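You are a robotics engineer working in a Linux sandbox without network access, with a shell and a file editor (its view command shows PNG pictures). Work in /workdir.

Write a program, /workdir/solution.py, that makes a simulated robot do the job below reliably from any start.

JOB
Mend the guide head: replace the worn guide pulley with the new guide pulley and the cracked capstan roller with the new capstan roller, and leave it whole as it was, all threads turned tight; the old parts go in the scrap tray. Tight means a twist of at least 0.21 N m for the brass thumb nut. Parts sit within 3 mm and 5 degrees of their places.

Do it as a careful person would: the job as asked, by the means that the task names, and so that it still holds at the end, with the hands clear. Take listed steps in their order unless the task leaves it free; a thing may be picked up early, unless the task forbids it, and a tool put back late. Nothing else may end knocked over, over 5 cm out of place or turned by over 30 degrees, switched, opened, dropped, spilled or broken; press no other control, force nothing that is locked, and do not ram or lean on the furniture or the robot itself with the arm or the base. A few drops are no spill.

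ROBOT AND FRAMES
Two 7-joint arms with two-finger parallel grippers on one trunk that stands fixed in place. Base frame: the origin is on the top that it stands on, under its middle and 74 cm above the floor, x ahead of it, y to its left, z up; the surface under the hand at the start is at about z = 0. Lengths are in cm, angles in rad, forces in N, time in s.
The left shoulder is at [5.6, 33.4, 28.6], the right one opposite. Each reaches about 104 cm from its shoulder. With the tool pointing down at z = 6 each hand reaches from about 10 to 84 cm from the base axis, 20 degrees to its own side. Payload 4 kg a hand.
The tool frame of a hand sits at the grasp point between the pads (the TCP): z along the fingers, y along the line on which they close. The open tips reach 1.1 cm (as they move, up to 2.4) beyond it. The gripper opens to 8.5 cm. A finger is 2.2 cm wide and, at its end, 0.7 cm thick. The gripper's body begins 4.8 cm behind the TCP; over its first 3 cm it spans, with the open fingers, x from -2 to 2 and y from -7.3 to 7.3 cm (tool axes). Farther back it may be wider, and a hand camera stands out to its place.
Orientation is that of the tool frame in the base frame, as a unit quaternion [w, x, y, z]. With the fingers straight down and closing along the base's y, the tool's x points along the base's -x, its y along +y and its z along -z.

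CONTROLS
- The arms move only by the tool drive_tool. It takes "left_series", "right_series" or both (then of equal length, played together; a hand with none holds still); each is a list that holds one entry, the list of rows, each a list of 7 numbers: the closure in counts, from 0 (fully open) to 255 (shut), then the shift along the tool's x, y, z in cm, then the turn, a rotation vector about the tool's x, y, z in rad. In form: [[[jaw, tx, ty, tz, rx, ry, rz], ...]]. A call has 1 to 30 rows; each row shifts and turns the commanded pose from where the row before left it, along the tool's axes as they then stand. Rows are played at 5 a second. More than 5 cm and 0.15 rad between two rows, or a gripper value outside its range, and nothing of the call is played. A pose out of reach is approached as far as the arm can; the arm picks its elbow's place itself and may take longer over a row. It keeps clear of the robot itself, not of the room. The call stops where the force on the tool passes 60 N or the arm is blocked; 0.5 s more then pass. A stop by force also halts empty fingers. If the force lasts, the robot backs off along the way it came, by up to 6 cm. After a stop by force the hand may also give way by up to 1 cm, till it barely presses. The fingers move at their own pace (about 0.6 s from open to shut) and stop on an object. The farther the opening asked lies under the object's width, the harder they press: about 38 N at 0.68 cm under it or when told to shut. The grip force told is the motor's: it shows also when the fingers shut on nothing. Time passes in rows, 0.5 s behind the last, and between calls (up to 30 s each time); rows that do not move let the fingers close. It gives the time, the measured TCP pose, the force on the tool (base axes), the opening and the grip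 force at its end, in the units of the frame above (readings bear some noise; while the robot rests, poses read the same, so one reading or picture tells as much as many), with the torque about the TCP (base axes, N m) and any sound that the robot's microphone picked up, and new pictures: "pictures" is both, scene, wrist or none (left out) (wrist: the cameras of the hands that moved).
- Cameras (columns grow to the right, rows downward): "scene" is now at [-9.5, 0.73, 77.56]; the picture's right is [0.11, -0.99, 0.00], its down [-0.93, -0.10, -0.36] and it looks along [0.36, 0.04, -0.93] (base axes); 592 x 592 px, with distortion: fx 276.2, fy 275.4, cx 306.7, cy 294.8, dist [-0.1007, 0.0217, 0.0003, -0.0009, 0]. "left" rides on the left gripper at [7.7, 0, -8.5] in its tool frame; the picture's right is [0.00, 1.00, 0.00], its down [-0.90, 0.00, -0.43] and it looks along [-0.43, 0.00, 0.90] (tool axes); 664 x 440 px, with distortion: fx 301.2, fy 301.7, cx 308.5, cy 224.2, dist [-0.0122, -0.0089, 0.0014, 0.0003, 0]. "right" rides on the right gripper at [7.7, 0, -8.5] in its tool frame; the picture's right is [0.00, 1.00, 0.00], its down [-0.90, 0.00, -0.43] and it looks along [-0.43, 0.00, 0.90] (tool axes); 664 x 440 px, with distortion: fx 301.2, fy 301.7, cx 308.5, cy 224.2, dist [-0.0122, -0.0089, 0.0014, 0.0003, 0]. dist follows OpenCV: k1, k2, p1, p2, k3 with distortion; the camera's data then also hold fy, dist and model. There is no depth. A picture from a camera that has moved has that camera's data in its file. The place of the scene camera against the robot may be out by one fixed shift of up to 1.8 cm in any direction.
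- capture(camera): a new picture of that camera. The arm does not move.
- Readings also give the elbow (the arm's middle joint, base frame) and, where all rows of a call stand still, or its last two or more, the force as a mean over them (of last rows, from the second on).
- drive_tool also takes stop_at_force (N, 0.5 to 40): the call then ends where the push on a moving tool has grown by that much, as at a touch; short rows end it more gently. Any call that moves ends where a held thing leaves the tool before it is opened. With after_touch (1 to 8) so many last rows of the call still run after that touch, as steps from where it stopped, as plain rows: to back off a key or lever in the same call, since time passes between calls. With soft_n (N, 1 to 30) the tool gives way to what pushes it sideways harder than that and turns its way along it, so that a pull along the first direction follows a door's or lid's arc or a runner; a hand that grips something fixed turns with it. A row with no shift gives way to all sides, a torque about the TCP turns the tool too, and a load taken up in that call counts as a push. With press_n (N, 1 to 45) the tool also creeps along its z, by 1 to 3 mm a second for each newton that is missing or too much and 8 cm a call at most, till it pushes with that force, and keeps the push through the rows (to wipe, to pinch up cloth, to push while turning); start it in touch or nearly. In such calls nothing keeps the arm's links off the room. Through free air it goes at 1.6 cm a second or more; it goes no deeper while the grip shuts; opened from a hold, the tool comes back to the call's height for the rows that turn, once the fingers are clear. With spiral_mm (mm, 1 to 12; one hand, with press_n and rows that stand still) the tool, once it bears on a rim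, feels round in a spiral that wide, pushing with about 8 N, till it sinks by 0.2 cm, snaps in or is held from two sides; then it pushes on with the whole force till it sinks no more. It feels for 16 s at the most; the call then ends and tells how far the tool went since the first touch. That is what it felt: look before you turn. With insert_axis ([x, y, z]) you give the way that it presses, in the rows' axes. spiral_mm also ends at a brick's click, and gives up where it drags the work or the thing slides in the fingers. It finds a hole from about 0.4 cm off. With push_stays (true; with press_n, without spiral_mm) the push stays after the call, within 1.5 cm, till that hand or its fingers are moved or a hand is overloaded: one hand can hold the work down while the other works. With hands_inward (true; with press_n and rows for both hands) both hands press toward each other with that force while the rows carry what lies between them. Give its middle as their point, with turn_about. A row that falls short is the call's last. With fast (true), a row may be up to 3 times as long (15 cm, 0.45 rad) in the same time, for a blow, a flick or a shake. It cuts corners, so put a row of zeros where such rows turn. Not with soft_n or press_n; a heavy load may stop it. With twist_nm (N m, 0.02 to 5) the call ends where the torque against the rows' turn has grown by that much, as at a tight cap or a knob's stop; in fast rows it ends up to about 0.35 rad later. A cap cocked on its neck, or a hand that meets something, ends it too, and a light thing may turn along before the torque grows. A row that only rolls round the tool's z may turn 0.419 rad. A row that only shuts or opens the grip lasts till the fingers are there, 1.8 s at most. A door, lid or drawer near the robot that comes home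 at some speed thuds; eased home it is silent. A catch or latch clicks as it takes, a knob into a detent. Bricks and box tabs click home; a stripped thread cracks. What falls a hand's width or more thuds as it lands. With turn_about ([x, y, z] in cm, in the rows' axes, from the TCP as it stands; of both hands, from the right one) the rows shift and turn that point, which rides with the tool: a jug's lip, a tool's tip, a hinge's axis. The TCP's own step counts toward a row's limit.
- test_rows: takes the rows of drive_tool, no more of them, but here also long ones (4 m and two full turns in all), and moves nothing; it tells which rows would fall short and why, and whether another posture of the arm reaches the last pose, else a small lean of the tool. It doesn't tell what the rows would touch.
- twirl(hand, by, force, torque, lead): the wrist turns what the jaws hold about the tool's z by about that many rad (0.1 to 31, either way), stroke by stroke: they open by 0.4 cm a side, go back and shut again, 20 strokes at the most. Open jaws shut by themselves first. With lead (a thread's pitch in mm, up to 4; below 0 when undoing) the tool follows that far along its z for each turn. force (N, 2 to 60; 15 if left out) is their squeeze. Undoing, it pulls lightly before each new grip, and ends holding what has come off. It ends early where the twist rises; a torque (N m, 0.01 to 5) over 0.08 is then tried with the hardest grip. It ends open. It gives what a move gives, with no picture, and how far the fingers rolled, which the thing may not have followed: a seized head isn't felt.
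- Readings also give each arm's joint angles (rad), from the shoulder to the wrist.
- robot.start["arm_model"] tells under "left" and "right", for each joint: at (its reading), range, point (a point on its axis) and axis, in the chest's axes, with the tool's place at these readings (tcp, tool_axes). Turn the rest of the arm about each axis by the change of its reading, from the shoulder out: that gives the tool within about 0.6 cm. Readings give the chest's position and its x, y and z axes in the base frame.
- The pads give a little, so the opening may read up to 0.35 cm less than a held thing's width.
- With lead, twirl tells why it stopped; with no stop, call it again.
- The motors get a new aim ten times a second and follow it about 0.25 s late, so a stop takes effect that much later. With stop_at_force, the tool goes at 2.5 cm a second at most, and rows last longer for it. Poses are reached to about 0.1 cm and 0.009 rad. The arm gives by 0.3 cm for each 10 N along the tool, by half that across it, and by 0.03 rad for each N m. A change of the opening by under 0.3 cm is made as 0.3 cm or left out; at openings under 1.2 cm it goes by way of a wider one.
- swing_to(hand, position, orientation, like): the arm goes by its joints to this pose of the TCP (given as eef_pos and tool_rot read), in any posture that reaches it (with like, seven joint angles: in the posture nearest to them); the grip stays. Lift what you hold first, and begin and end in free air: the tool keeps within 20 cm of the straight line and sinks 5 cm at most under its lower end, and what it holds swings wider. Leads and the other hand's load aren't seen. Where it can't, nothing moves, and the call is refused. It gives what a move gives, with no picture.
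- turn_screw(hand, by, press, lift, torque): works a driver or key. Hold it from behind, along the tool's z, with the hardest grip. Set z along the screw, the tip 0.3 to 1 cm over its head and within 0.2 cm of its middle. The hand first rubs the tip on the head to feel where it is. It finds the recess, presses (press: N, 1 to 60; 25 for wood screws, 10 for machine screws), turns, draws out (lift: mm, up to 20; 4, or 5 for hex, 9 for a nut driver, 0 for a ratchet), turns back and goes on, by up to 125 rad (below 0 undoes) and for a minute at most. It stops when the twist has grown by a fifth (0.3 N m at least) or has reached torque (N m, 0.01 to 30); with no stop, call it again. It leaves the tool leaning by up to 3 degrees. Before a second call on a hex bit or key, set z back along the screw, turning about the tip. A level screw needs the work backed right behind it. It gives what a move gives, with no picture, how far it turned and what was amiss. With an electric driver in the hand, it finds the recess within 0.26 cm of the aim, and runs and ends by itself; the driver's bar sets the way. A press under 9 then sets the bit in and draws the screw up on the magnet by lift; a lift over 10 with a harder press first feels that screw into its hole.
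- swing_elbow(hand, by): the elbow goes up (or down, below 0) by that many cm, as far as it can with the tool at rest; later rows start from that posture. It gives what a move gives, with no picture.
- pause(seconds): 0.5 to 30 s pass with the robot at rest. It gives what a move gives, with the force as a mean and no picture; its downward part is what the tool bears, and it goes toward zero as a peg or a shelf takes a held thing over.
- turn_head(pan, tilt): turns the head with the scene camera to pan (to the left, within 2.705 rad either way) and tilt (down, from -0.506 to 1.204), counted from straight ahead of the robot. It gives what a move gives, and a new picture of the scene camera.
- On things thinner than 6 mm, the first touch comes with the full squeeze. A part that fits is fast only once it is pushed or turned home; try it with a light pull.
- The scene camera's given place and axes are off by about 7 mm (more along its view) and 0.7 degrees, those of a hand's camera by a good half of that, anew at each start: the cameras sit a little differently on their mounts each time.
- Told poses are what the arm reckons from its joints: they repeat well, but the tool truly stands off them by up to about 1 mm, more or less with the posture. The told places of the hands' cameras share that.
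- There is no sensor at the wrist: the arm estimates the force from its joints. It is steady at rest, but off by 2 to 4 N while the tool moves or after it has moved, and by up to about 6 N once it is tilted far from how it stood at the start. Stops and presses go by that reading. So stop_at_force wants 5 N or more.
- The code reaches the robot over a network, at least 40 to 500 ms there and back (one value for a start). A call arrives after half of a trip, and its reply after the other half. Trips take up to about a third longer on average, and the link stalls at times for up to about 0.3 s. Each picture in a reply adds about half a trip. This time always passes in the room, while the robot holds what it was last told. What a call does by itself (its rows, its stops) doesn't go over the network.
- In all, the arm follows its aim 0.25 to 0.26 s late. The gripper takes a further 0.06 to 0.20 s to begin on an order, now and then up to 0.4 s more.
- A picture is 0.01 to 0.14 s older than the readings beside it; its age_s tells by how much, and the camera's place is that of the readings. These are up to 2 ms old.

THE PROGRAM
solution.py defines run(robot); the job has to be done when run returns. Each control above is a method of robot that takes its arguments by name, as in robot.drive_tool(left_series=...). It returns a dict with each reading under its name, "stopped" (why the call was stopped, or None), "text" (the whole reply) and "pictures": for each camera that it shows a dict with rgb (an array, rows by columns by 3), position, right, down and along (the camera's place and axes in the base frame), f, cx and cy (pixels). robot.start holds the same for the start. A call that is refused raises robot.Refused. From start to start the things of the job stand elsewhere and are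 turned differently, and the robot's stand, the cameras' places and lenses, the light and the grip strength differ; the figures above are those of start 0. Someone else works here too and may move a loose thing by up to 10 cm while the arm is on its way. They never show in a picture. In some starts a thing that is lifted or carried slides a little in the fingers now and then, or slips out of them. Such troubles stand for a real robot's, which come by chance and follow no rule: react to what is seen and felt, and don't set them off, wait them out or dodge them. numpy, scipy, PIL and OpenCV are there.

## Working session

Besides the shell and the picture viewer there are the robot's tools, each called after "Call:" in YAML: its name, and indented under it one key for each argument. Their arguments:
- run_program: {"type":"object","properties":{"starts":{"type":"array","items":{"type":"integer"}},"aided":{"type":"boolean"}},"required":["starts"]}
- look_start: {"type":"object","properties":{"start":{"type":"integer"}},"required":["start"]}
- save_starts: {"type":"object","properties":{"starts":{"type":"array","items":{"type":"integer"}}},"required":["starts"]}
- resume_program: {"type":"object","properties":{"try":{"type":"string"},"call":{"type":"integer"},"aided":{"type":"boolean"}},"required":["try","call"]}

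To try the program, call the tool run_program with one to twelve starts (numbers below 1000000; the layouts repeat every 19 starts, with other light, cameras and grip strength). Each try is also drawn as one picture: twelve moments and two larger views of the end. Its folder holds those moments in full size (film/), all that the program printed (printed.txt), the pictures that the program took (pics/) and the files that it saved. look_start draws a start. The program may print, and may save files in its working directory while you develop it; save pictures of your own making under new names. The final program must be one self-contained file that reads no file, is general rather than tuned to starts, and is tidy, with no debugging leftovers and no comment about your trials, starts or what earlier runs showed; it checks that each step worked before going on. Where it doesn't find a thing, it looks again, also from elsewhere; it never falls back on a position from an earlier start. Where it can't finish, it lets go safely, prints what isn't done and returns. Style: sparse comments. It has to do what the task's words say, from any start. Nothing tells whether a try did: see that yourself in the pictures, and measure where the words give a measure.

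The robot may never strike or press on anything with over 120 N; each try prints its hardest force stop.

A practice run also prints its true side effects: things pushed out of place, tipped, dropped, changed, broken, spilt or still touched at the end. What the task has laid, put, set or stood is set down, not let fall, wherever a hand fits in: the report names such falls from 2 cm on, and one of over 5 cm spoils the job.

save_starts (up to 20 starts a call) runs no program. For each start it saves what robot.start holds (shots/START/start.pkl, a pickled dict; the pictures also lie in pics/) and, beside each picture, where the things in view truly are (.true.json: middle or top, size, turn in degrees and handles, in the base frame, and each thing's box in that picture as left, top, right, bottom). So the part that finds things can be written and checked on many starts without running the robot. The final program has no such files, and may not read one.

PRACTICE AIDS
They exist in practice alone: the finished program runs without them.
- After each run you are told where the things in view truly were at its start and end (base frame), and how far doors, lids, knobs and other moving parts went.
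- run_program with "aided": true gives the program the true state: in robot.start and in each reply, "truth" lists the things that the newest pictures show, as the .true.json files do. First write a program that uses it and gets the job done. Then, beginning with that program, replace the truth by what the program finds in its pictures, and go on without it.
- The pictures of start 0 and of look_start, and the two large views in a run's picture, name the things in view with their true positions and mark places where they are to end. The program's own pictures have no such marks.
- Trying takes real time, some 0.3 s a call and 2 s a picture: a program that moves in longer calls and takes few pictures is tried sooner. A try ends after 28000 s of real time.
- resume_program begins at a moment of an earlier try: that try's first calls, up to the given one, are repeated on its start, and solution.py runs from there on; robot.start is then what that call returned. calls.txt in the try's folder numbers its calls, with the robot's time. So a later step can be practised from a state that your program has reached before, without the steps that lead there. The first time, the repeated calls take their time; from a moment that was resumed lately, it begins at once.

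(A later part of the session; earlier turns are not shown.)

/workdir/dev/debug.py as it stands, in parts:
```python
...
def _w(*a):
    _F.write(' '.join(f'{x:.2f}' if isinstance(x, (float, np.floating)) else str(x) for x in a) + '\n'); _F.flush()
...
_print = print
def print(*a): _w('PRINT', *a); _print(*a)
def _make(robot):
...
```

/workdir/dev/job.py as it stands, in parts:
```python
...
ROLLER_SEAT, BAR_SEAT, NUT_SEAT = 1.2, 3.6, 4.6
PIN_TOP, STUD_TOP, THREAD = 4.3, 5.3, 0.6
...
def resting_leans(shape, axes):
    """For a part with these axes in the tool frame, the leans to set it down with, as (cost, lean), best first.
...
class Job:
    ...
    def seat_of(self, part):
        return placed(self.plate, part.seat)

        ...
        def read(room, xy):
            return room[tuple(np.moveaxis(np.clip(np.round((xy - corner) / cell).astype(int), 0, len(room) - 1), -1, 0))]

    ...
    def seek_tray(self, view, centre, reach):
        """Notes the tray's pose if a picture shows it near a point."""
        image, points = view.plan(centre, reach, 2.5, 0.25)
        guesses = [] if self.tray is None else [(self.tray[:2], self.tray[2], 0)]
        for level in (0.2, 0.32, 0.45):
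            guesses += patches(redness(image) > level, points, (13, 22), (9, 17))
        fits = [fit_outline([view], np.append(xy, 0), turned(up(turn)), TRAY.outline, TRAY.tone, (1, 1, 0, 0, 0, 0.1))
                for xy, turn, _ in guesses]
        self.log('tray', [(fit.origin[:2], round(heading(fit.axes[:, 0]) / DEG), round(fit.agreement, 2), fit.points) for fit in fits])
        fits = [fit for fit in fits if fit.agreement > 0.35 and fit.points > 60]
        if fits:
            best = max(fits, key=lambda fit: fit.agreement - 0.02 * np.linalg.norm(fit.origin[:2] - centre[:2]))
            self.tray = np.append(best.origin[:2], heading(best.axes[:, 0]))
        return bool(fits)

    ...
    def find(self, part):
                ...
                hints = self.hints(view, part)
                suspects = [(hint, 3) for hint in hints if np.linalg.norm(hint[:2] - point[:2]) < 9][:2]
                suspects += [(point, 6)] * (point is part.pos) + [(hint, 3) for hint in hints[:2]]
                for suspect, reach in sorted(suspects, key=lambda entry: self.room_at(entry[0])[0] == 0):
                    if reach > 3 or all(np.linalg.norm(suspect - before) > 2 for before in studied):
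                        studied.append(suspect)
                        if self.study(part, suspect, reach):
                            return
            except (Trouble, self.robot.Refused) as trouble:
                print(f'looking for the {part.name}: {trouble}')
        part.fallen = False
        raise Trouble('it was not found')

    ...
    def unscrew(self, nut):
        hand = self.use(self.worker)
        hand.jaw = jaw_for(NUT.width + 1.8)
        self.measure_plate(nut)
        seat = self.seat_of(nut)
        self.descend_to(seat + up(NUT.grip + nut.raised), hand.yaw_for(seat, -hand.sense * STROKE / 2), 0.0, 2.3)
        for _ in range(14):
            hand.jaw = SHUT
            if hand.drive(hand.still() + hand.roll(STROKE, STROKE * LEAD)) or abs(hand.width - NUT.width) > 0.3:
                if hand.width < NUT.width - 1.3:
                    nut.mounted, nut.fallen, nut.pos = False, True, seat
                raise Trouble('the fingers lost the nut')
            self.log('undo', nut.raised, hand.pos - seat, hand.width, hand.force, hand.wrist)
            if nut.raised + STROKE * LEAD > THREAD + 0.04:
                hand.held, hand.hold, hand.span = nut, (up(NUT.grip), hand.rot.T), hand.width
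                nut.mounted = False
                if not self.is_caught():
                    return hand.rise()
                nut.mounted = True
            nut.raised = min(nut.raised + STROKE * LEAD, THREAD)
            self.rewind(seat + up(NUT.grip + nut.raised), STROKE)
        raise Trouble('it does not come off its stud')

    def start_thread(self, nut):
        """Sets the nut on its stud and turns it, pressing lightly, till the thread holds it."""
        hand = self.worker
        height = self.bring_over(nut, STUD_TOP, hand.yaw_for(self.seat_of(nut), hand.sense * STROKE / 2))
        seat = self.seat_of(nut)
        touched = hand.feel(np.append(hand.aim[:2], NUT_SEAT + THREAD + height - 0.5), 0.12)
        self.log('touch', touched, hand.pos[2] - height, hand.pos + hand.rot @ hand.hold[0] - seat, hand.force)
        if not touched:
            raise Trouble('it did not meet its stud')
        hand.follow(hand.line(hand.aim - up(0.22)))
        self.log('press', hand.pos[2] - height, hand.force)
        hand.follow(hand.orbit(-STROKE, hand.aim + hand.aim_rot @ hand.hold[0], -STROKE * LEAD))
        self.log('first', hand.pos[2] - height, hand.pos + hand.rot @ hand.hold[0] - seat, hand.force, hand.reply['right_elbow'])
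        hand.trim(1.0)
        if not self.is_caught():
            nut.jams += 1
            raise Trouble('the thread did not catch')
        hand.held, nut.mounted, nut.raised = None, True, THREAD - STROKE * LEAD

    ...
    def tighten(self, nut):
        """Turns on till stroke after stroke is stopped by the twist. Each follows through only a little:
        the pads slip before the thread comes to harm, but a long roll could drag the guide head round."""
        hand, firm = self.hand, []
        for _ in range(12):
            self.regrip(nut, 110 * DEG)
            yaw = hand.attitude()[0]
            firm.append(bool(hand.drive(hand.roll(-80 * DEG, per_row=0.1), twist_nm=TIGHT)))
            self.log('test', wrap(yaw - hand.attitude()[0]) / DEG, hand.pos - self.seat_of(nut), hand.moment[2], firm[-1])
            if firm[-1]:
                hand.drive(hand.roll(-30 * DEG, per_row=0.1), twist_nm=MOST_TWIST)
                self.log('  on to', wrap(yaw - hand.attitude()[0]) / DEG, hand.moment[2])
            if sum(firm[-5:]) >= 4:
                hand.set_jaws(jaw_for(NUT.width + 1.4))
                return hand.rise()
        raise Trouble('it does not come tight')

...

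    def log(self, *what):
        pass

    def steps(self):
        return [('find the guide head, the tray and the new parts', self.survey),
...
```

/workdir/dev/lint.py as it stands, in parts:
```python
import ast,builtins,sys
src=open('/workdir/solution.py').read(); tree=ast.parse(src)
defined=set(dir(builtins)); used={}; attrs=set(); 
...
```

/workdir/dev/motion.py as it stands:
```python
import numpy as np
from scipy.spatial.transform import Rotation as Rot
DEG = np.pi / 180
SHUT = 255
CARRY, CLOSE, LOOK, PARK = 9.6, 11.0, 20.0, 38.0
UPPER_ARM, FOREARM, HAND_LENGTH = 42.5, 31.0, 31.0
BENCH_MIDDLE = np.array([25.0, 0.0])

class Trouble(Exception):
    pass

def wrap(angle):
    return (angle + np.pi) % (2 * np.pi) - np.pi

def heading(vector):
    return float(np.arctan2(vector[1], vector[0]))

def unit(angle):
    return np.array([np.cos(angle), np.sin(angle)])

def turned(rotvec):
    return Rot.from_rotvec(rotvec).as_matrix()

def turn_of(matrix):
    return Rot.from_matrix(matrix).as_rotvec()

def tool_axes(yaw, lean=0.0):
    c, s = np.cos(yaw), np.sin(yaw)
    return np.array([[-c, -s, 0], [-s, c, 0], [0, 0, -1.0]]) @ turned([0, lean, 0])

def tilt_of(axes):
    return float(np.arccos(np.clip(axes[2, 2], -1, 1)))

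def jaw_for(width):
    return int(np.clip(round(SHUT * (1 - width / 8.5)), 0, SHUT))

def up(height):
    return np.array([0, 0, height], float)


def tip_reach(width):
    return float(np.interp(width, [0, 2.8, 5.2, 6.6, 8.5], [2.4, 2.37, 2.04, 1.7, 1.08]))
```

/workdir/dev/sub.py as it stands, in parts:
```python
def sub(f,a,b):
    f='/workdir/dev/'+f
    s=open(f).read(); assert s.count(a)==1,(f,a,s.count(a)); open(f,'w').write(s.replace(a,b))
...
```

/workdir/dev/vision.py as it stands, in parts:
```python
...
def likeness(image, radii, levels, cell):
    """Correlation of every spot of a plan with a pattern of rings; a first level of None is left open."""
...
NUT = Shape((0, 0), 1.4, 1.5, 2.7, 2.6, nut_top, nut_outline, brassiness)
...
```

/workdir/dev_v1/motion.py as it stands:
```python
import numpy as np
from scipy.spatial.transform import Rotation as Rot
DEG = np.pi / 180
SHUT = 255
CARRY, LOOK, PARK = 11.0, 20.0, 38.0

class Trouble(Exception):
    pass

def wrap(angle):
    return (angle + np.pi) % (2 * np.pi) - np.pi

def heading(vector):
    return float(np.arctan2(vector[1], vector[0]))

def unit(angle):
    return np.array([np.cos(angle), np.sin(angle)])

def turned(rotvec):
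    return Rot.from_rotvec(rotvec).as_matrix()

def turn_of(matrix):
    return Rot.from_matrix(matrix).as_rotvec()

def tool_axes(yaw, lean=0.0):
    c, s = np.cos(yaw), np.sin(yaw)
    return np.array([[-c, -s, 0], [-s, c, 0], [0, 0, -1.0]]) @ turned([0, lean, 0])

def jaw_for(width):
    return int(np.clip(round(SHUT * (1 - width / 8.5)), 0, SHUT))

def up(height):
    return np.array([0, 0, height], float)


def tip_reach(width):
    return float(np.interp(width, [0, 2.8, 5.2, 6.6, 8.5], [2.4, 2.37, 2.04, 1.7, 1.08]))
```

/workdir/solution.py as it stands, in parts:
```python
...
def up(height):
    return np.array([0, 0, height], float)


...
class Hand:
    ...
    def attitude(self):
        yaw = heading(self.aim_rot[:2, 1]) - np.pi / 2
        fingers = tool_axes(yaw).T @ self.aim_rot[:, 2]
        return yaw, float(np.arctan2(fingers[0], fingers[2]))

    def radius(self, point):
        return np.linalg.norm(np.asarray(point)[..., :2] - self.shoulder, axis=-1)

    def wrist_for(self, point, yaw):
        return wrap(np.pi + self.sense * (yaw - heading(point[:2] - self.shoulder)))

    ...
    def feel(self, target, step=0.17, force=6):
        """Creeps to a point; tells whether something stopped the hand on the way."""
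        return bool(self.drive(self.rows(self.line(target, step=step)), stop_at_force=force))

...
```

```bash
cd /workdir; cat dev/sub.py dev/lint.py dev/py dev/L; cp -r dev dev_v2
cat > /tmp/e1.py <<'EOF'
from sub import *
sub('job.py', '''        seat = self.seat_of(nut)
        touched = hand.feel(np.append(hand.aim[:2], NUT_SEAT + THREAD + height - 0.5), 0.12)
        self.log('touch', touched, hand.pos[2] - height, hand.pos + hand.rot @ hand.hold[0] - seat, hand.force)
        if not touched:
            raise Trouble('it did not meet its stud')
''', '''        if not hand.feel(np.append(hand.aim[:2], NUT_SEAT + THREAD + height - 0.5), 0.12):
            raise Trouble('it did not meet its stud')
        self.log('touch', hand.pos[2] - height, hand.pos + hand.rot @ hand.hold[0] - self.seat_of(nut), hand.force)
''')
sub('job.py', "hand.hold[0] - seat, hand.force, hand.reply['right_elbow'])", "hand.hold[0] - self.seat_of(nut), hand.force, hand.reply['right_elbow'])")
sub('job.py', '''            yaw = hand.attitude()[0]
            firm.append''', '''            self.log('regripped', (yaw := hand.attitude()[0]) / DEG)
            firm.append''')
sub('job.py', '''            except (Trouble, self.robot.Refused) as trouble:
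                print(f'{step.__name__}''', '''            except Exception as trouble:
                print(f'{step.__name__}''')
sub('debug.py', "def print(*a): _w('PRINT', *a); _print(*a)", '''import sys as _sys
def print(*a):
    e = _sys.exc_info()[1]
    if e is not None and not isinstance(e, Trouble) and type(e).__name__ != 'Refused': _w('CRASH', _tb.format_exc())
    _w('PRINT', *a); _print(*a)''')
EOF
dev/py /tmp/e1.py
python3 - <<'EOF'
import re
p='/workdir/dev/motion.py'
t=open(p).read()
t=re.sub(r'\n+(def |class )', r'\n\n\n\1', t)
open(p,'w').write(t)
EOF
cat > dev/build.py <<'EOF'
import re,sys
names=['motion','vision','hand','job']
debug='debug' in sys.argv
body=[]
for n in names:
    text=open(f'/workdir/dev/{n}.py').read()
    if not debug: text=text.replace("    def log(self, *what):\n        pass\n\n","")
    lines=[l for l in text.split('\n') if not re.match(r'(import|from) ',l) and (debug or not l.strip().startswith('self.log('))]
    body.append('\n'.join(lines).strip())
head='''"""Mends the guide head: takes off the thumb nuts and the bridge bar, swaps the worn guide pulley and the
cracked capstan roller for the new ones, scraps the old parts, refits the bar and screws the nuts tight."""
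import contextlib
import itertools
from collections import namedtuple

import cv2
import numpy as np
from scipy import ndimage
from scipy.optimize import least_squares
from scipy.spatial.transform import Rotation as Rot

'''
text=head+'\n\n\n'.join(body)+'\n'
if debug: text+='\n\n'+open('/workdir/dev/debug.py').read()
for extra in sys.argv[1:]:
    if extra.endswith('.py'): text+='\n\n'+open(extra).read()
open('/workdir/solution.py','w').write(text)
compile(text,'solution.py','exec')
EOF
python3 dev/build.py; dev/py dev/lint.py; awk 'length>120{print FILENAME": "FNR": "length": "$0}' solution.py; grep -n "log" solution.py; python3 -m pyflakes solution.py 2>&1 | head
```

```text
def sub(f,a,b):
    f='/workdir/dev/'+f
    s=open(f).read(); assert s.count(a)==1,(f,a,s.count(a)); open(f,'w').write(s.replace(a,b))
def between(f,a,b,new):
    f='/workdir/dev/'+f; s=open(f).read(); i=s.index(a); j=s.index(b,i); open(f,'w').write(s[:i]+new+s[j:])
import ast,builtins,sys
src=open('/workdir/solution.py').read(); tree=ast.parse(src)
defined=set(dir(builtins)); used={}; attrs=set(); 
for n in ast.walk(tree):
    if isinstance(n,(ast.FunctionDef,ast.ClassDef)): defined.add(n.name)
    elif isinstance(n,ast.arg): defined.add(n.arg)
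    elif isinstance(n,ast.alias): defined.add((n.asname or n.name).split('.')[0])
    elif isinstance(n,ast.ExceptHandler) and n.name: defined.add(n.name)
    elif isinstance(n,ast.Name):
        if isinstance(n.ctx,ast.Store): defined.add(n.id)
        else: used.setdefault(n.id,n.lineno)
    elif isinstance(n,ast.Attribute): attrs.add(n.attr)
print('undefined',{k:v for k,v in used.items() if k not in defined})
funcs={n.name for n in ast.walk(tree) if isinstance(n,ast.FunctionDef)}
stored={n.attr for n in ast.walk(tree) if isinstance(n,ast.Attribute) and isinstance(n.ctx,ast.Store)}
print('unknown attrs',{(n.attr,n.lineno) for n in ast.walk(tree) if isinstance(n,ast.Attribute) and isinstance(n.value,ast.Name) and n.value.id in('self','hand','part','view') and n.attr not in funcs|stored})
tops={t.id for n in tree.body if isinstance(n,ast.Assign) for x in n.targets for t in ast.walk(x) if isinstance(t,ast.Name)}
print('unused',[f for f in funcs|tops if f not in used and f not in attrs and not f.startswith('__') and f!='run'])
print('long',[i+1 for i,l in enumerate(src.split('\n')) if len(l)>120][:30])
#!/bin/sh
cd /workdir; PYTHONPATH=/workdir/dev:$PYTHONPATH exec python3 "$@"
#!/bin/sh
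grep -v -E "undo|spin|tray \[|spot .* True from z [0-9]\.|plate \[|pull " /workdir/runs/$1/log.txt | sed 's/brass thumb nut/nut/; s/  */ /g' | cut -c1-${2:-170}
undefined {}
unknown attrs set()
unused []
long [249, 432, 834, 1033, 1231, 1546, 1547]
solution.py: 249: 121:             rows += [[*(radius * normal + up(z)), *up(1), *normal, sense] for z in np.arange(foot + 0.2, top - 0.1, 0.2)]
solution.py: 432: 121:         ends.append(np.linalg.lstsq(sum(planes), sum(plane @ ray[0] for plane, ray in zip(planes, rays)), rcond=None)[0])
solution.py: 834: 121:             return room[tuple(np.moveaxis(np.clip(np.round((xy - corner) / cell).astype(int), 0, len(room) - 1), -1, 0))]
solution.py: 1033: 121:         radii, levels = ((1.4, 2.6), (1, 0)) if shape is NUT else ((1.1, shape.radius, shape.radius + 1.3), (None, 1, 0))
solution.py: 1231: 123:             effort = 1.6 * abs(lean) + 0.002 * abs(turn) + 0.2 * abs(along) + resting_leans(shape, rot.T @ part.axes)[0][0]
solution.py: 1546: 123:         spot = max(spots, key=lambda spot: min((np.linalg.norm(spot - pos) for pos in others), default=-hand.radius(spot)))
solution.py: 1547: 124:         yaw = min((self.tray[2] + turn for turn in (-np.pi / 2, np.pi / 2)), key=lambda yaw: abs(hand.wrist_for(spot, yaw)))
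441:    smooth = np.log(cv2.GaussianBlur(image, (0, 0), 1.0) + 0.05)
1039:            around = np.log(view.colours(point + ring(shape.radius + 2.0, 0)[0]) + 0.05)
python3.13: No module named pyflakes
```

```bash
cd /workdir; cat > /tmp/e2.py <<'EOF'
from sub import *
sub('vision.py', '''            rows += [[*(radius * normal + up(z)), *up(1), *normal, sense] for z in np.arange(foot + 0.2, top - 0.1, 0.2)]
''', '''            heights = np.arange(foot + 0.2, top - 0.1, 0.2)
            rows += [[*(radius * normal + up(z)), *up(1), *normal, sense] for z in heights]
''')
sub('vision.py', '''        ends.append(np.linalg.lstsq(sum(planes), sum(plane @ ray[0] for plane, ray in zip(planes, rays)), rcond=None)[0])
''', '''        pull = sum(plane @ eye for plane, (eye, _) in zip(planes, rays))
        ends.append(np.linalg.lstsq(sum(planes), pull, rcond=None)[0])
''')
sub('job.py', '''            return room[tuple(np.moveaxis(np.clip(np.round((xy - corner) / cell).astype(int), 0, len(room) - 1), -1, 0))]
''', '''            at = np.clip(np.round((xy - corner) / cell).astype(int), 0, len(room) - 1)
            return room[at[..., 0], at[..., 1]]
''')
sub('job.py', '''        radii, levels = ((1.4, 2.6), (1, 0)) if shape is NUT else ((1.1, shape.radius, shape.radius + 1.3), (None, 1, 0))
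        scores, found = likeness(tone, radii, levels, 0.3), []
''', '''        rings = ((1.4, 2.6), (1, 0)) if shape is NUT else ((1.1, shape.radius, shape.radius + 1.3), (None, 1, 0))
        scores, found = likeness(tone, *rings, 0.3), []
''')
sub('job.py', '''            effort = 1.6 * abs(lean) + 0.002 * abs(turn) + 0.2 * abs(along) + resting_leans(shape, rot.T @ part.axes)[0][0]
            effort += 1.5 * (not part.fallen and (lean != 0 or along != 0))
''', '''            effort = 1.6 * abs(lean) + 0.002 * abs(turn) + 0.2 * abs(along)
            effort += resting_leans(shape, rot.T @ part.axes)[0][0] + 1.5 * (not part.fallen and any((lean, along)))
''')
sub('job.py', '''        spot = max(spots, key=lambda spot: min((np.linalg.norm(spot - pos) for pos in others), default=-hand.radius(spot)))
        yaw = min((self.tray[2] + turn for turn in (-np.pi / 2, np.pi / 2)), key=lambda yaw: abs(hand.wrist_for(spot, yaw)))
''', '''        spot = max(spots, key=lambda at: min((np.linalg.norm(at - pos) for pos in others), default=-hand.radius(at)))
        yaw = min(self.tray[2] + np.array([-90, 90]) * DEG, key=lambda yaw: abs(hand.wrist_for(spot, yaw)))
''')
EOF
dev/py /tmp/e2.py; python3 dev/build.py; dev/py dev/lint.py; sed -n 1,70p solution.py; python3 dev/build.py debug
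```

```text
undefined {}
unknown attrs set()
unused []
long []
"""Mends the guide head: takes off the thumb nuts and the bridge bar, swaps the worn guide pulley and the
cracked capstan roller for the new ones, scraps the old parts, refits the bar and screws the nuts tight."""
import contextlib
import itertools
from collections import namedtuple

import cv2
import numpy as np
from scipy import ndimage
from scipy.optimize import least_squares
from scipy.spatial.transform import Rotation as Rot

DEG = np.pi / 180
SHUT = 255
CARRY, CLOSE, LOOK, PARK = 9.6, 11.0, 20.0, 38.0
UPPER_ARM, FOREARM, HAND_LENGTH = 42.5, 31.0, 31.0
BENCH_MIDDLE = np.array([25.0, 0.0])


class Trouble(Exception):
    pass


def wrap(angle):
    return (angle + np.pi) % (2 * np.pi) - np.pi


def heading(vector):
    return float(np.arctan2(vector[1], vector[0]))


def unit(angle):
    return np.array([np.cos(angle), np.sin(angle)])


def turned(rotvec):
    return Rot.from_rotvec(rotvec).as_matrix()


def turn_of(matrix):
    return Rot.from_matrix(matrix).as_rotvec()


def tool_axes(yaw, lean=0.0):
    c, s = np.cos(yaw), np.sin(yaw)
    return np.array([[-c, -s, 0], [-s, c, 0], [0, 0, -1.0]]) @ turned([0, lean, 0])


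def tilt_of(axes):
    return float(np.arccos(np.clip(axes[2, 2], -1, 1)))


def jaw_for(width):
    return int(np.clip(round(SHUT * (1 - width / 8.5)), 0, SHUT))


def up(height):
    return np.array([0, 0, height], float)


def tip_reach(width):
    return float(np.interp(width, [0, 2.8, 5.2, 6.6, 8.5], [2.4, 2.37, 2.04, 1.7, 1.08]))


# Sizes in cm. A part's own frame has its origin in the middle of its foot.
SCREWS = np.array([[a * 10.5, b * 3.4, 0.88] for a in (-1, 1) for b in (-1, 1)])
SCREW_RINGS = (0.16, 0.38, 0.62), (0, 1, 0)
HUB_RINGS = (0.45, 0.62, 0.92, 1.1), (None, 1, 0, 1)
PIN_PITCH, STUD_PITCH = 5.8, 10.0
```

Call:
run_program:
  starts: [99,100,101,102,103,104,105,106,107,108,109,110]
  aided: false

```text
start 99: the program ran to its end; ended at 868 s after 499 calls; force stops 0; side effects: none; picture: runs/045_start99/film.png
truly, at the start (base frame, cm): guide pulley middle [25.5, 20.8, 2.3], turned -90.0 degrees; capstan roller middle [27.7, -3.4, 1.1], turned 33.0 degrees; guide pulley middle [13.4, 6.1, 1.1], turned 121.0 degrees; bridge bar middle [25.5, 15.0, 4.1], turned -90.0 degrees; brass thumb nut middle [25.5, 25.0, 5.3], turned -90.0 degrees; brass thumb nut middle [25.5, 5.0, 5.3], turned -90.0 degrees; worn guide pulley middle [25.5, 9.2, 2.3], turned -90.0 degrees; cracked capstan roller middle [25.5, 15.0, 2.3], turned -90.0 degrees; scrap tray top [26.0, 39.0, 0.4], turned -90.0 degrees; clamp knob middle [29.0, 61.5, 1.0], turned 0.0 degrees; guide head plate middle [25.5, 15.0, 2.7], turned -90.0 degrees; leaflet middle [55.0, 24.3, 13.3], turned -82.0 degrees; scrap tray middle [26.0, 39.0, 1.8], turned -90.0 degrees; brass collar middle [29.0, 70.5, 0.6], turned 0.0 degrees; leaflet middle [51.9, 85.0, 13.3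], turned -90.0 degrees
truly, at the end (base frame, cm): guide pulley middle [25.6, 20.3, 2.3], turned -91.0 degrees; capstan roller middle [25.6, 14.5, 2.3], turned 33.0 degrees; guide pulley middle [25.6, 8.7, 2.3], turned 150.0 degrees; bridge bar middle [25.5, 14.5, 4.1], turned -90.0 degrees; brass thumb nut middle [25.6, 24.5, 5.3], turned 142.0 degrees; brass thumb nut middle [25.6, 4.5, 5.3], turned 71.0 degrees; worn guide pulley middle [23.2, 36.9, 1.5], turned -90.0 degrees; cracked capstan roller middle [28.8, 41.3, 1.5], turned -90.0 degrees; scrap tray top [26.0, 39.0, 0.4], turned -90.0 degrees; clamp knob middle [29.0, 61.5, 1.0], turned 0.0 degrees; brass collar middle [29.0, 70.5, 0.6], turned 0.0 degrees; unpolished connector middle [19.0, 60.3, 3.6], turned -90.0 degrees; leaflet middle [51.9, 85.0, 13.3], turned -90.0 degrees; eight-way polishing jig middle [25.5, 85.0, 5.6], turned -90.0 degrees
mount bridge bar: it slipped out of the fingers
The guide head is mended.

start 100: the program ran to its end; ended at 876 s after 379 calls; force stops 0; side effects: none; picture: runs/045_start100/film.png
truly, at the start (base frame, cm): guide pulley middle [30.5, 0.8, 2.3], turned -90.0 degrees; capstan roller middle [41.6, -6.9, 1.1], turned 117.0 degrees; guide pulley middle [25.8, -21.5, 1.1], turned -26.0 degrees; bridge bar middle [30.5, -5.0, 4.1], turned -90.0 degrees; brass thumb nut middle [30.5, 5.0, 5.3], turned -90.0 degrees; brass thumb nut middle [30.5, -15.0, 5.3], turned -90.0 degrees; worn guide pulley middle [30.5, -10.8, 2.3], turned -90.0 degrees; cracked capstan roller middle [30.5, -5.0, 2.3], turned -90.0 degrees; scrap tray top [31.0, 19.0, 0.4], turned -90.0 degrees; leaflet middle [61.3, 1.0, 13.3], turned -96.0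 degrees; scrap tray middle [31.0, 19.0, 1.8], turned -90.0 degrees; guide head plate middle [30.5, -5.0, 2.7], turned -90.0 degrees; unpolished connector middle [24.0, 37.1, 3.6], turned -90.0 degrees; clamp knob middle [34.0, 41.5, 1.0], turned 0.0 degrees; unpolished connector middle [24.0, 40.3, 3.6], turned -90.0 degrees; unpolished connector middle [24.0, 43.5, 3.6], turned -90.0 degrees
truly, at the end (base frame, cm): guide pulley middle [30.5, 0.8, 2.3], turned -90.0 degrees; capstan roller middle [41.6, -6.9, 1.1], turned 117.0 degrees; guide pulley middle [25.8, -21.5, 1.1], turned -26.0 degrees; bridge bar middle [30.5, -5.0, 4.1], turned -90.0 degrees; brass thumb nut middle [30.5, 5.0, 5.3], turned -90.0 degrees; brass thumb nut middle [30.5, -15.0, 5.3], turned -90.0 degrees; worn guide pulley middle [30.5, -10.8, 2.3], turned -90.0 degrees; cracked capstan roller middle [30.5, -5.0, 2.3], turned -90.0 degrees; scrap tray top [31.0, 19.0, 0.4], turned -90.0 degrees; eight-way polishing jig middle [30.5, 65.0, 5.6], turned -90.0 degrees; leaflet middle [56.9, 65.0, 13.3], turned -90.0 degrees; unpolished connector middle [24.0, 49.9, 3.6], turned -90.0 degrees; brass collar middle [34.0, 50.5, 0.6], turned 0.0 degrees; unpolished connector middle [24.0, 46.7, 3.6], turned -90.0 degrees; star clamp middle [35.0, 82.0, 1.7], turned -80.0 degrees; unpolished connector middle [24.0, 43.5, 3.6], turned -90.0 degrees
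survey : the arm fell short
survey : the guide head was not found
survey : the guide head was not found
survey : the guide head was not found
survey : the guide head was not found
survey : the guide head was not found
survey : the arm fell short
survey : the guide head was not found
Not done: find the guide head, the tray and the new parts; take off a thumb nut; take off a thumb nut; take off the bridge bar; scrap the worn guide pulley; fit the new guide pulley; scrap the cracked capstan roller; fit the new capstan roller; refit the bridge bar; screw a thumb nut tight; screw a thumb nut tight; check the finished work

start 101: the program ran to its end; ended at 920 s after 464 calls; force stops 0; side effects: none; picture: runs/045_start101/film.png
truly, at the start (base frame, cm): guide pulley middle [25.5, -4.2, 2.3], turned -90.0 degrees; capstan roller middle [22.6, -31.2, 1.1], turned -156.0 degrees; guide pulley middle [15.2, -1.3, 1.1], turned -133.0 degrees; bridge bar middle [25.5, -10.0, 4.1], turned -90.0 degrees; brass thumb nut middle [25.5, 0.0, 5.3], turned -90.0 degrees; brass thumb nut middle [25.5, -20.0, 5.3], turned -90.0 degrees; worn guide pulley middle [25.5, -15.8, 2.3], turned -90.0 degrees; cracked capstan roller middle [25.5, -10.0, 2.3], turned -90.0 degrees; scrap tray top [26.0, 14.0, 0.4], turned -90.0 degrees; leaflet middle [47.1, -21.0, 13.3], turned -98.0 degrees; scrap tray middle [26.0, 14.0, 1.8], turned -90.0 degrees; guide head plate middle [25.5, -10.0, 2.7], turned -90.0 degrees; clamp knob middle [29.0, 36.5, 1.0], turned 0.0 degrees; patching chart middle [84.1, -23.0, 13.3], turned 90.0 degrees; unpolished connector middle [19.0, 32.1, 3.6], turned -90.0 degrees; unpolished connector middle [19.0, 35.3, 3.6], turned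 -90.0 degrees
truly, at the end (base frame, cm): guide pulley middle [25.6, -4.2, 2.3], turned -92.0 degrees; capstan roller middle [25.7, -10.0, 2.3], turned -95.0 degrees; guide pulley middle [25.9, -15.8, 2.3], turned 167.0 degrees; bridge bar middle [25.7, -10.0, 4.1], turned -89.0 degrees; brass thumb nut middle [25.5, 0.0, 5.3], turned 52.0 degrees; brass thumb nut middle [26.0, -20.0, 5.3], turned 40.0 degrees; worn guide pulley middle [23.4, 11.6, 1.5], turned -90.0 degrees; cracked capstan roller middle [28.7, 16.3, 1.5], turned -90.0 degrees; scrap tray top [26.0, 14.0, 0.4], turned -90.0 degrees; leaflet middle [51.9, 60.0, 13.3], turned -90.0 degrees; eight-way polishing jig middle [25.5, 60.0, 5.6], turned -90.0 degrees; star clamp middle [30.0, 77.0, 1.7], turned -80.0 degrees; brass collar middle [29.0, 45.5, 0.6], turned 0.0 degrees; unpolished connector middle [19.0, 87.9, 3.6], turned -90.0 degrees; unpolished connector middle [19.0, 41.7, 3.6], turned -90.0 degrees
The guide head is mended.

start 102: the program ran to its end; ended at 799 s after 461 calls; force stops 0; side effects: none; picture: runs/045_start102/film.png
truly, at the start (base frame, cm): guide pulley middle [30.5, 0.8, 2.3], turned -90.0 degrees; capstan roller middle [23.6, -32.1, 1.1], turned 150.0 degrees; guide pulley middle [30.9, -21.9, 1.1], turned 121.0 degrees; bridge bar middle [30.5, -5.0, 4.1], turned -90.0 degrees; brass thumb nut middle [30.5, 5.0, 5.3], turned -90.0 degrees; brass thumb nut middle [30.5, -15.0, 5.3], turned -90.0 degrees; worn guide pulley middle [30.5, -10.8, 2.3], turned -90.0 degrees; cracked capstan roller middle [30.5, -5.0, 2.3], turned -90.0 degrees; scrap tray top [31.0, 19.0, 0.4], turned -90.0 degrees; leaflet middle [58.3, -13.0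, 13.3], turned -97.0 degrees; scrap tray middle [31.0, 19.0, 1.8], turned -90.0 degrees; guide head plate middle [30.5, -5.0, 2.7], turned -90.0 degrees; unpolished connector middle [24.0, 37.1, 3.6], turned -90.0 degrees; clamp knob middle [34.0, 41.5, 1.0], turned 0.0 degrees; unpolished connector middle [24.0, 40.3, 3.6], turned -90.0 degrees; unpolished connector middle [24.0, 43.5, 3.6], turned -90.0 degrees
truly, at the end (base frame, cm): guide pulley middle [30.4, 0.3, 2.3], turned -90.0 degrees; capstan roller middle [30.5, -5.5, 2.3], turned -165.0 degrees; guide pulley middle [30.5, -11.3, 2.3], turned 121.0 degrees; bridge bar middle [30.4, -5.5, 4.1], turned -90.0 degrees; brass thumb nut middle [30.4, 4.5, 5.3], turned 64.0 degrees; brass thumb nut middle [30.5, -15.5, 5.3], turned 105.0 degrees; worn guide pulley middle [28.3, 17.1, 1.5], turned -90.0 degrees; cracked capstan roller middle [33.6, 21.3, 1.5], turned -90.0 degrees; scrap tray top [31.0, 19.0, 0.4], turned -90.0 degrees; eight-way polishing jig middle [30.5, 65.0, 5.6], turned -90.0 degrees; leaflet middle [56.9, 65.0, 13.3], turned -90.0 degrees; unpolished connector middle [24.0, 49.9, 3.6], turned -90.0 degrees; brass collar middle [34.0, 50.5, 0.6], turned 0.0 degrees; unpolished connector middle [24.0, 46.7, 3.6], turned -90.0 degrees; star clamp middle [35.0, 82.0, 1.7], turned -80.0 degrees; unpolished connector middle [24.0, 43.5, 3.6], turned -90.0 degrees
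The guide head is mended.

start 103: the program ran to its end; ended at 788 s after 443 calls; force stops 0; side effects: none; picture: runs/045_start103/film.png
truly, at the start (base frame, cm): guide pulley middle [30.5, 10.8, 2.3], turned -90.0 degrees; capstan roller middle [17.3, -5.4, 1.1], turned -15.0 degrees; guide pulley middle [28.2, -21.8, 1.1], turned 12.0 degrees; bridge bar middle [30.5, 5.0, 4.1], turned -90.0 degrees; brass thumb nut middle [30.5, 15.0, 5.3], turned -90.0 degrees; brass thumb nut middle [30.5, -5.0, 5.3], turned -90.0 degrees; worn guide pulley middle [30.5, -0.8, 2.3], turned -90.0 degrees; cracked capstan roller middle [30.5, 5.0, 2.3], turned -90.0 degrees; scrap tray top [31.0, 29.0, 0.4], turned -90.0 degrees; leaflet middle [56.6, -2.5, 13.3], turned -83.0 degrees; scrap tray middle [31.0, 29.0, 1.8], turned -90.0 degrees; guide head plate middle [30.5, 5.0, 2.7], turned -90.0 degrees; clamp knob middle [34.0, 51.5, 1.0], turned 0.0 degrees; unpolished connector middle [24.0, 47.1, 3.6], turned -90.0 degrees; unpolished connector middle [24.0, 50.3, 3.6], turned -90.0 degrees; unpolished connector middle [24.0, 56.7, 3.6], turned -90.0 degrees
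truly, at the end (base frame, cm): guide pulley middle [30.2, 10.9, 2.3], turned -92.0 degrees; capstan roller middle [30.0, 5.1, 2.3], turned -31.0 degrees; guide pulley middle [30.0, -0.7, 2.3], turned 12.0 degrees; bridge bar middle [30.1, 5.1, 4.1], turned -91.0 degrees; brass thumb nut middle [30.2, 15.1, 5.3], turned 80.0 degrees; brass thumb nut middle [29.9, -4.9, 5.3], turned 62.0 degrees; worn guide pulley middle [28.4, 27.0, 1.5], turned -88.0 degrees; cracked capstan roller middle [33.9, 31.2, 1.5], turned -90.0 degrees; scrap tray top [31.0, 29.1, 0.4], turned -90.0 degrees; unpolished connector middle [24.0, 59.9, 3.6], turned -90.0 degrees; eight-way polishing jig middle [30.5, 75.0, 5.6], turned -90.0 degrees; brass collar middle [34.0, 60.5, 0.6], turned 0.0 degrees; leaflet middle [56.9, 75.0, 13.3], turned -90.0 degrees; clamp knob middle [34.0, 51.5, 1.0], turned 0.0 degrees; unpolished connector middle [24.0, 47.1, 3.6], turned -90.0 degrees
The guide head is mended.

start 104: the program ran to its end; ended at 1200 s after 652 calls; force stops 0; side effects: none; picture: runs/045_start104/film.png
truly, at the start (base frame, cm): guide pulley middle [30.5, 15.8, 2.3], turned -90.0 degrees; capstan roller middle [7.8, 8.1, 1.1], turned -2.0 degrees; guide pulley middle [41.9, 1.5, 1.1], turned -180.0 degrees; bridge bar middle [30.5, 10.0, 4.1], turned -90.0 degrees; brass thumb nut middle [30.5, 20.0, 5.3], turned -90.0 degrees; brass thumb nut middle [30.5, 0.0, 5.3], turned -90.0 degrees; worn guide pulley middle [30.5, 4.2, 2.3], turned -90.0 degrees; cracked capstan roller middle [30.5, 10.0, 2.3], turned -90.0 degrees; scrap tray top [31.0, 34.0, 0.4], turned -90.0 degrees; leaflet middle [58.4, 10.3, 13.3], turned -86.0 degrees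; guide head plate middle [30.5, 10.0, 2.7], turned -90.0 degrees; clamp knob middle [34.0, 56.5, 1.0], turned 0.0 degrees; unpolished connector middle [24.0, 52.1, 3.6], turned -90.0 degrees; unpolished connector middle [24.0, 55.3, 3.6], turned -90.0 degrees; unpolished connector middle [24.0, 58.5, 3.6], turned -90.0 degrees; scrap tray middle [31.0, 34.0, 1.8], turned -90.0 degrees
truly, at the end (base frame, cm): guide pulley middle [30.6, 15.7, 2.3], turned -90.0 degrees; capstan roller middle [30.6, 9.9, 2.3], turned 29.0 degrees; guide pulley middle [30.7, 4.1, 2.3], turned -165.0 degrees; bridge bar middle [30.7, 9.9, 4.1], turned -90.0 degrees; brass thumb nut middle [30.6, 19.9, 5.3], turned -152.0 degrees; brass thumb nut middle [30.7, -0.1, 5.3], turned -57.0 degrees; worn guide pulley middle [28.2, 31.7, 1.5], turned -90.0 degrees; cracked capstan roller middle [33.7, 36.1, 1.5], turned -90.0 degrees; scrap tray top [31.0, 34.0, 0.4], turned -90.0 degrees; unpolished connector middle [24.0, 64.9, 3.6], turned -90.0 degrees; unpolished connector middle [24.0, 61.7, 3.6], turned -90.0 degrees; unpolished connector middle [24.0, 58.5, 3.6], turned -90.0 degrees; brass collar middle [34.0, 65.5, 0.6], turned 0.0 degrees; unpolished connector middle [24.0, 55.3, 3.6], turned -90.0 degrees; clamp knob middle [34.0, 56.5, 1.0], turned 0.0 degrees; unpolished connector middle [24.0, 52.1, 3.6], turned -90.0 degrees
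set_aside brass thumb nut: it slipped out of the fingers
set_aside brass thumb nut: it slipped out of the fingers
screw_on brass thumb nut: it slipped out of the fingers
screw_on brass thumb nut: the fingers did not close on it
The guide head is mended.

start 105: the program ran to its end; ended at 934 s after 457 calls; force stops 0; side effects: none; picture: runs/045_start105/film.png
truly, at the start (base frame, cm): guide pulley middle [25.5, 20.8, 2.3], turned -90.0 degrees; capstan roller middle [33.6, -7.5, 1.1], turned 23.0 degrees; guide pulley middle [15.6, 14.1, 1.1], turned 120.0 degrees; bridge bar middle [25.5, 15.0, 4.1], turned -90.0 degrees; brass thumb nut middle [25.5, 25.0, 5.3], turned -90.0 degrees; brass thumb nut middle [25.5, 5.0, 5.3], turned -90.0 degrees; worn guide pulley middle [25.5, 9.2, 2.3], turned -90.0 degrees; cracked capstan roller middle [25.5, 15.0, 2.3], turned -90.0 degrees; scrap tray top [26.0, 39.0, 0.4], turned -90.0 degrees; leaflet middle [53.4, 14.8, 13.3], turned -101.0 degrees; guide head plate middle [25.5, 15.0, 2.7], turned -90.0 degrees; clamp knob middle [29.0, 61.5, 1.0], turned 0.0 degrees; brass collar middle [29.0, 70.5, 0.6], turned 0.0 degrees; leaflet middle [51.9, 85.0, 13.3], turned -90.0 degrees; scrap tray middle [26.0, 39.0, 1.8], turned -90.0 degrees; eight-way polishing jig middle [25.5, 85.0, 5.6], turned -90.0 degrees
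truly, at the end (base frame, cm): guide pulley middle [25.6, 20.4, 2.3], turned -90.0 degrees; capstan roller middle [25.7, 14.6, 2.3], turned -38.0 degrees; guide pulley middle [25.7, 8.9, 2.3], turned -146.0 degrees; bridge bar middle [25.7, 14.6, 4.1], turned -90.0 degrees; brass thumb nut middle [25.7, 24.6, 5.3], turned 125.0 degrees; brass thumb nut middle [25.7, 4.6, 5.3], turned 67.0 degrees; worn guide pulley middle [23.3, 36.8, 1.5], turned -90.0 degrees; cracked capstan roller middle [28.7, 41.2, 1.5], turned -90.0 degrees; scrap tray top [26.0, 39.0, 0.4], turned -90.0 degrees; clamp knob middle [29.0, 61.5, 1.0], turned 0.0 degrees; unpolished connector middle [19.0, 63.5, 3.6], turned -90.0 degrees; brass collar middle [29.0, 70.5, 0.6], turned 0.0 degrees; unpolished connector middle [19.0, 60.3, 3.6], turned -90.0 degrees; leaflet middle [51.9, 85.0, 13.3], turned -90.0 degrees; eight-way polishing jig middle [25.5, 85.0, 5.6], turned -90.0 degrees
mount new guide pulley: it is not where it was seen
The guide head is mended.

start 106: the program ran to its end; ended at 844 s after 443 calls; force stops 0; side effects: none; picture: runs/045_start106/film.png
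truly, at the start (base frame, cm): guide pulley middle [30.5, 10.8, 2.3], turned -90.0 degrees; capstan roller middle [20.6, -5.0, 1.1], turned 113.0 degrees; guide pulley middle [42.5, -7.1, 1.1], turned 138.0 degrees; bridge bar middle [30.5, 5.0, 4.1], turned -90.0 degrees; brass thumb nut middle [30.5, 15.0, 5.3], turned -90.0 degrees; brass thumb nut middle [30.5, -5.0, 5.3], turned -90.0 degrees; worn guide pulley middle [30.5, -0.8, 2.3], turned -90.0 degrees; cracked capstan roller middle [30.5, 5.0, 2.3], turned -90.0 degrees; scrap tray top [31.0, 29.0, 0.4], turned -90.0 degrees; clamp knob middle [34.0, 51.5, 1.0], turned 0.0 degrees; guide head plate middle [30.5, 5.0, 2.7], turned -90.0 degrees; leaflet middle [59.4, 4.1, 13.3], turned -87.0 degrees; scrap tray middle [31.0, 29.0, 1.8], turned -90.0 degrees; unpolished connector middle [24.0, 47.1, 3.6], turned -90.0 degrees; unpolished connector middle [24.0, 50.3, 3.6], turned -90.0 degrees; brass collar middle [34.0, 60.5, 0.6], turned 0.0 degrees
truly, at the end (base frame, cm): guide pulley middle [30.5, 10.2, 2.3], turned -90.0 degrees; capstan roller middle [30.5, 4.4, 2.3], turned 173.0 degrees; guide pulley middle [30.5, -1.4, 2.3], turned 113.0 degrees; bridge bar middle [30.5, 4.3, 4.1], turned -90.0 degrees; brass thumb nut middle [30.5, 14.4, 5.3], turned 72.0 degrees; brass thumb nut middle [30.5, -5.6, 5.3], turned 55.0 degrees; worn guide pulley middle [28.3, 27.0, 1.5], turned -90.0 degrees; cracked capstan roller middle [33.8, 31.3, 1.5], turned -90.0 degrees; scrap tray top [31.0, 29.0, 0.4], turned -90.0 degrees; unpolished connector middle [24.0, 59.9, 3.6], turned -90.0 degrees; unpolished connector middle [24.0, 56.7, 3.6], turned -90.0 degrees; eight-way polishing jig middle [30.5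, 75.0, 5.6], turned -90.0 degrees; brass collar middle [34.0, 60.5, 0.6], turned 0.0 degrees; unpolished connector middle [24.0, 53.5, 3.6], turned -90.0 degrees; leaflet middle [56.9, 75.0, 13.3], turned -90.0 degrees; unpolished connector middle [24.0, 50.3, 3.6], turned -90.0 degrees
The guide head is mended.

start 107: the program ran to its end; ended at 938 s after 475 calls; force stops 0; side effects: none; picture: runs/045_start107/film.png
truly, at the start (base frame, cm): guide pulley middle [30.5, 20.8, 2.3], turned -90.0 degrees; capstan roller middle [41.2, 9.0, 1.1], turned 139.0 degrees; guide pulley middle [18.9, -1.2, 1.1], turned -128.0 degrees; bridge bar middle [30.5, 15.0, 4.1], turned -90.0 degrees; brass thumb nut middle [30.5, 25.0, 5.3], turned -90.0 degrees; brass thumb nut middle [30.5, 5.0, 5.3], turned -90.0 degrees; worn guide pulley middle [30.5, 9.2, 2.3], turned -90.0 degrees; cracked capstan roller middle [30.5, 15.0, 2.3], turned -90.0 degrees; scrap tray top [31.0, 39.0, 0.4], turned -90.0 degrees; leaflet middle [56.9, 8.7, 13.3], turned -89.0 degrees; clamp knob middle [34.0, 61.5, 1.0], turned 0.0 degrees; scrap tray middle [31.0, 39.0, 1.8], turned -90.0 degrees; guide head plate middle [30.5, 15.0, 2.7], turned -90.0 degrees; brass collar middle [34.0, 70.5, 0.6], turned 0.0 degrees; leaflet middle [56.9, 85.0, 13.3], turned -90.0 degrees
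truly, at the end (base frame, cm): guide pulley middle [30.4, 20.8, 2.3], turned -90.0 degrees; capstan roller middle [30.4, 15.0, 2.3], turned 79.0 degrees; guide pulley middle [30.4, 9.2, 2.3], turned -128.0 degrees; bridge bar middle [30.4, 15.0, 4.1], turned -90.0 degrees; brass thumb nut middle [30.4, 25.0, 5.3], turned 88.0 degrees; brass thumb nut middle [30.4, 5.0, 5.3], turned 63.0 degrees; worn guide pulley middle [28.3, 36.9, 1.5], turned -90.0 degrees; cracked capstan roller middle [33.8, 41.2, 1.5], turned -90.0 degrees; scrap tray top [31.0, 39.0, 0.4], turned -90.0 degrees; unpolished connector middle [24.0, 63.5, 3.6], turned -90.0 degrees; unpolished connector middle [24.0, 66.7, 3.6], turned -90.0 degrees; unpolished connector middle [24.0, 60.3, 3.6], turned -90.0 degrees; clamp knob middle [34.0, 61.5, 1.0], turned 0.0 degrees; unpolished connector middle [24.0, 57.1, 3.6], turned -90.0 degrees; brass collar middle [34.0, 70.5, 0.6], turned 0.0 degrees; eight-way polishing jig middle [30.5, 85.0, 5.6], turned -90.0 degrees
set_aside bridge bar: it slipped out of the fingers
set_aside bridge bar: it has slid back onto the guide head
The guide head is mended.

start 108: the program ran to its end; ended at 1161 s after 532 calls; force stops 0; side effects: none; picture: runs/045_start108/film.png
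truly, at the start (base frame, cm): guide pulley middle [25.5, 5.8, 2.3], turned -90.0 degrees; capstan roller middle [26.7, -19.8, 1.1], turned 139.0 degrees; guide pulley middle [16.0, -22.7, 1.1], turned 14.0 degrees; bridge bar middle [25.5, 0.0, 4.1], turned -90.0 degrees; brass thumb nut middle [25.5, 10.0, 5.3], turned -90.0 degrees; brass thumb nut middle [25.5, -10.0, 5.3], turned -90.0 degrees; worn guide pulley middle [25.5, -5.8, 2.3], turned -90.0 degrees; cracked capstan roller middle [25.5, 0.0, 2.3], turned -90.0 degrees; scrap tray top [26.0, 24.0, 0.4], turned -90.0 degrees; leaflet middle [52.6, -10.8, 13.3], turned -78.0 degrees; scrap tray middle [26.0, 24.0, 1.8], turned -90.0 degrees; guide head plate middle [25.5, 0.0, 2.7], turned -90.0 degrees; clamp knob middle [29.0, 46.5, 1.0], turned 0.0 degrees; patching chart middle [84.1, -13.0, 13.3], turned 90.0 degrees; brass collar middle [29.0, 55.5, 0.6], turned 0.0 degrees
truly, at the end (base frame, cm): guide pulley middle [25.4, 5.8, 2.3], turned -90.0 degrees; capstan roller middle [25.4, 0.0, 2.3], turned 109.0 degrees; guide pulley middle [25.3, -5.8, 2.3], turned 13.0 degrees; bridge bar middle [25.4, -0.1, 4.1], turned 90.0 degrees; brass thumb nut middle [25.3, 10.0, 5.3], turned 43.0 degrees; brass thumb nut middle [25.4, -10.0, 5.3], turned 110.0 degrees; worn guide pulley middle [23.3, 21.7, 1.5], turned -90.0 degrees; cracked capstan roller middle [28.7, 26.4, 1.5], turned -90.0 degrees; scrap tray top [26.0, 24.0, 0.4], turned -90.0 degrees; leaflet middle [51.9, 70.0, 13.3], turned -90.0 degrees; eight-way polishing jig middle [25.5, 70.0, 5.6], turned -90.0 degrees; brass collar middle [29.0, 55.5, 0.6], turned 0.0 degrees; clamp knob middle [29.0, 46.5, 1.0], turned 0.0 degrees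; unpolished connector middle [19.0, 42.1, 3.6], turned -90.0 degrees
mount bridge bar: it is not where it was seen
The guide head is mended.

start 109: the program ran to its end; ended at 954 s after 448 calls; force stops 0; side effects: none; picture: runs/045_start109/film.png
truly, at the start (base frame, cm): guide pulley middle [25.5, 20.8, 2.3], turned -90.0 degrees; capstan roller middle [13.2, 10.5, 1.1], turned -45.0 degrees; guide pulley middle [35.0, 18.5, 1.1], turned -158.0 degrees; bridge bar middle [25.5, 15.0, 4.1], turned -90.0 degrees; brass thumb nut middle [25.5, 25.0, 5.3], turned -90.0 degrees; brass thumb nut middle [25.5, 5.0, 5.3], turned -90.0 degrees; worn guide pulley middle [25.5, 9.2, 2.3], turned -90.0 degrees; cracked capstan roller middle [25.5, 15.0, 2.3], turned -90.0 degrees; scrap tray top [26.0, 39.0, 0.4], turned -90.0 degrees; leaflet middle [54.0, 10.9, 13.3], turned -81.0 degrees; clamp knob middle [29.0, 61.5, 1.0], turned 0.0 degrees; scrap tray middle [26.0, 39.0, 1.8], turned -90.0 degrees; guide head plate middle [25.5, 15.0, 2.7], turned -90.0 degrees; brass collar middle [29.0, 70.5, 0.6], turned 0.0 degrees; unpolished connector middle [19.0, 69.9, 3.6], turned -90.0 degrees; leaflet middle [51.9, 85.0, 13.3], turned -90.0 degrees
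truly, at the end (base frame, cm): guide pulley middle [24.6, 20.3, 2.3], turned -90.0 degrees; capstan roller middle [24.7, 14.5, 2.3], turned -45.0 degrees; guide pulley middle [24.7, 8.7, 2.3], turned -82.0 degrees; bridge bar middle [24.6, 14.5, 4.1], turned -90.0 degrees; brass thumb nut middle [24.6, 24.5, 5.3], turned -61.0 degrees; brass thumb nut middle [24.7, 4.5, 5.3], turned 71.0 degrees; worn guide pulley middle [23.2, 36.9, 1.5], turned -90.0 degrees; cracked capstan roller middle [28.6, 41.2, 1.5], turned -90.0 degrees; scrap tray top [26.0, 39.0, 0.4], turned -90.0 degrees; clamp knob middle [29.0, 61.5, 1.0], turned 0.0 degrees; unpolished connector middle [19.0, 63.5, 3.6], turned -90.0 degrees; brass collar middle [29.0, 70.5, 0.6], turned 0.0 degrees; unpolished connector middle [19.0, 60.3, 3.6], turned -90.0 degrees; leaflet middle [51.9, 85.0, 13.3], turned -90.0 degrees; eight-way polishing jig middle [25.5, 85.0, 5.6], turned -90.0 degrees
set_aside brass thumb nut: it slipped out of the fingers
The guide head is mended.

start 110: the program ran to its end; ended at 947 s after 442 calls; force stops 0; side effects: none; picture: runs/045_start110/film.png
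truly, at the start (base frame, cm): guide pulley middle [30.5, 5.8, 2.3], turned -90.0 degrees; capstan roller middle [31.8, -28.9, 1.1], turned 126.0 degrees; guide pulley middle [40.1, 8.0, 1.1], turned 165.0 degrees; bridge bar middle [30.5, 0.0, 4.1], turned -90.0 degrees; brass thumb nut middle [30.5, 10.0, 5.3], turned -90.0 degrees; brass thumb nut middle [30.5, -10.0, 5.3], turned -90.0 degrees; worn guide pulley middle [30.5, -5.8, 2.3], turned -90.0 degrees; cracked capstan roller middle [30.5, 0.0, 2.3], turned -90.0 degrees; scrap tray top [31.0, 24.0, 0.4], turned -90.0 degrees; scrap tray middle [31.0, 24.0, 1.8], turned -90.0 degrees; leaflet middle [58.4, -8.9, 13.3], turned -93.0 degrees; guide head plate middle [30.5, 0.0, 2.7], turned -90.0 degrees; unpolished connector middle [24.0, 42.1, 3.6], turned -90.0 degrees; clamp knob middle [34.0, 46.5, 1.0], turned 0.0 degrees; unpolished connector middle [24.0, 45.3, 3.6], turned -90.0 degrees; unpolished connector middle [24.0, 48.5, 3.6], turned -90.0 degrees
truly, at the end (base frame, cm): guide pulley middle [30.3, 5.8, 2.3], turned -92.0 degrees; capstan roller middle [30.3, 0.0, 2.3], turned 126.0 degrees; guide pulley middle [30.2, -5.8, 2.3], turned -120.0 degrees; bridge bar middle [30.2, 0.1, 4.1], turned -91.0 degrees; brass thumb nut middle [30.3, 10.0, 5.3], turned 71.0 degrees; brass thumb nut middle [30.2, -10.0, 5.3], turned 52.0 degrees; worn guide pulley middle [28.3, 21.8, 1.5], turned -90.0 degrees; cracked capstan roller middle [33.6, 26.2, 1.5], turned -90.0 degrees; scrap tray top [31.0, 24.0, 0.4], turned -90.0 degrees; eight-way polishing jig middle [30.5, 70.0, 5.6], turned -90.0 degrees; unpolished connector middle [24.0, 54.9, 3.6], turned -90.0 degrees; leaflet middle [56.9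, 70.0, 13.3], turned -90.0 degrees; brass collar middle [34.0, 55.5, 0.6], turned 0.0 degrees; unpolished connector middle [24.0, 51.7, 3.6], turned -90.0 degrees; unpolished connector middle [24.0, 48.5, 3.6], turned -90.0 degrees; clamp knob middle [34.0, 46.5, 1.0], turned 0.0 degrees
The guide head is mended.
```

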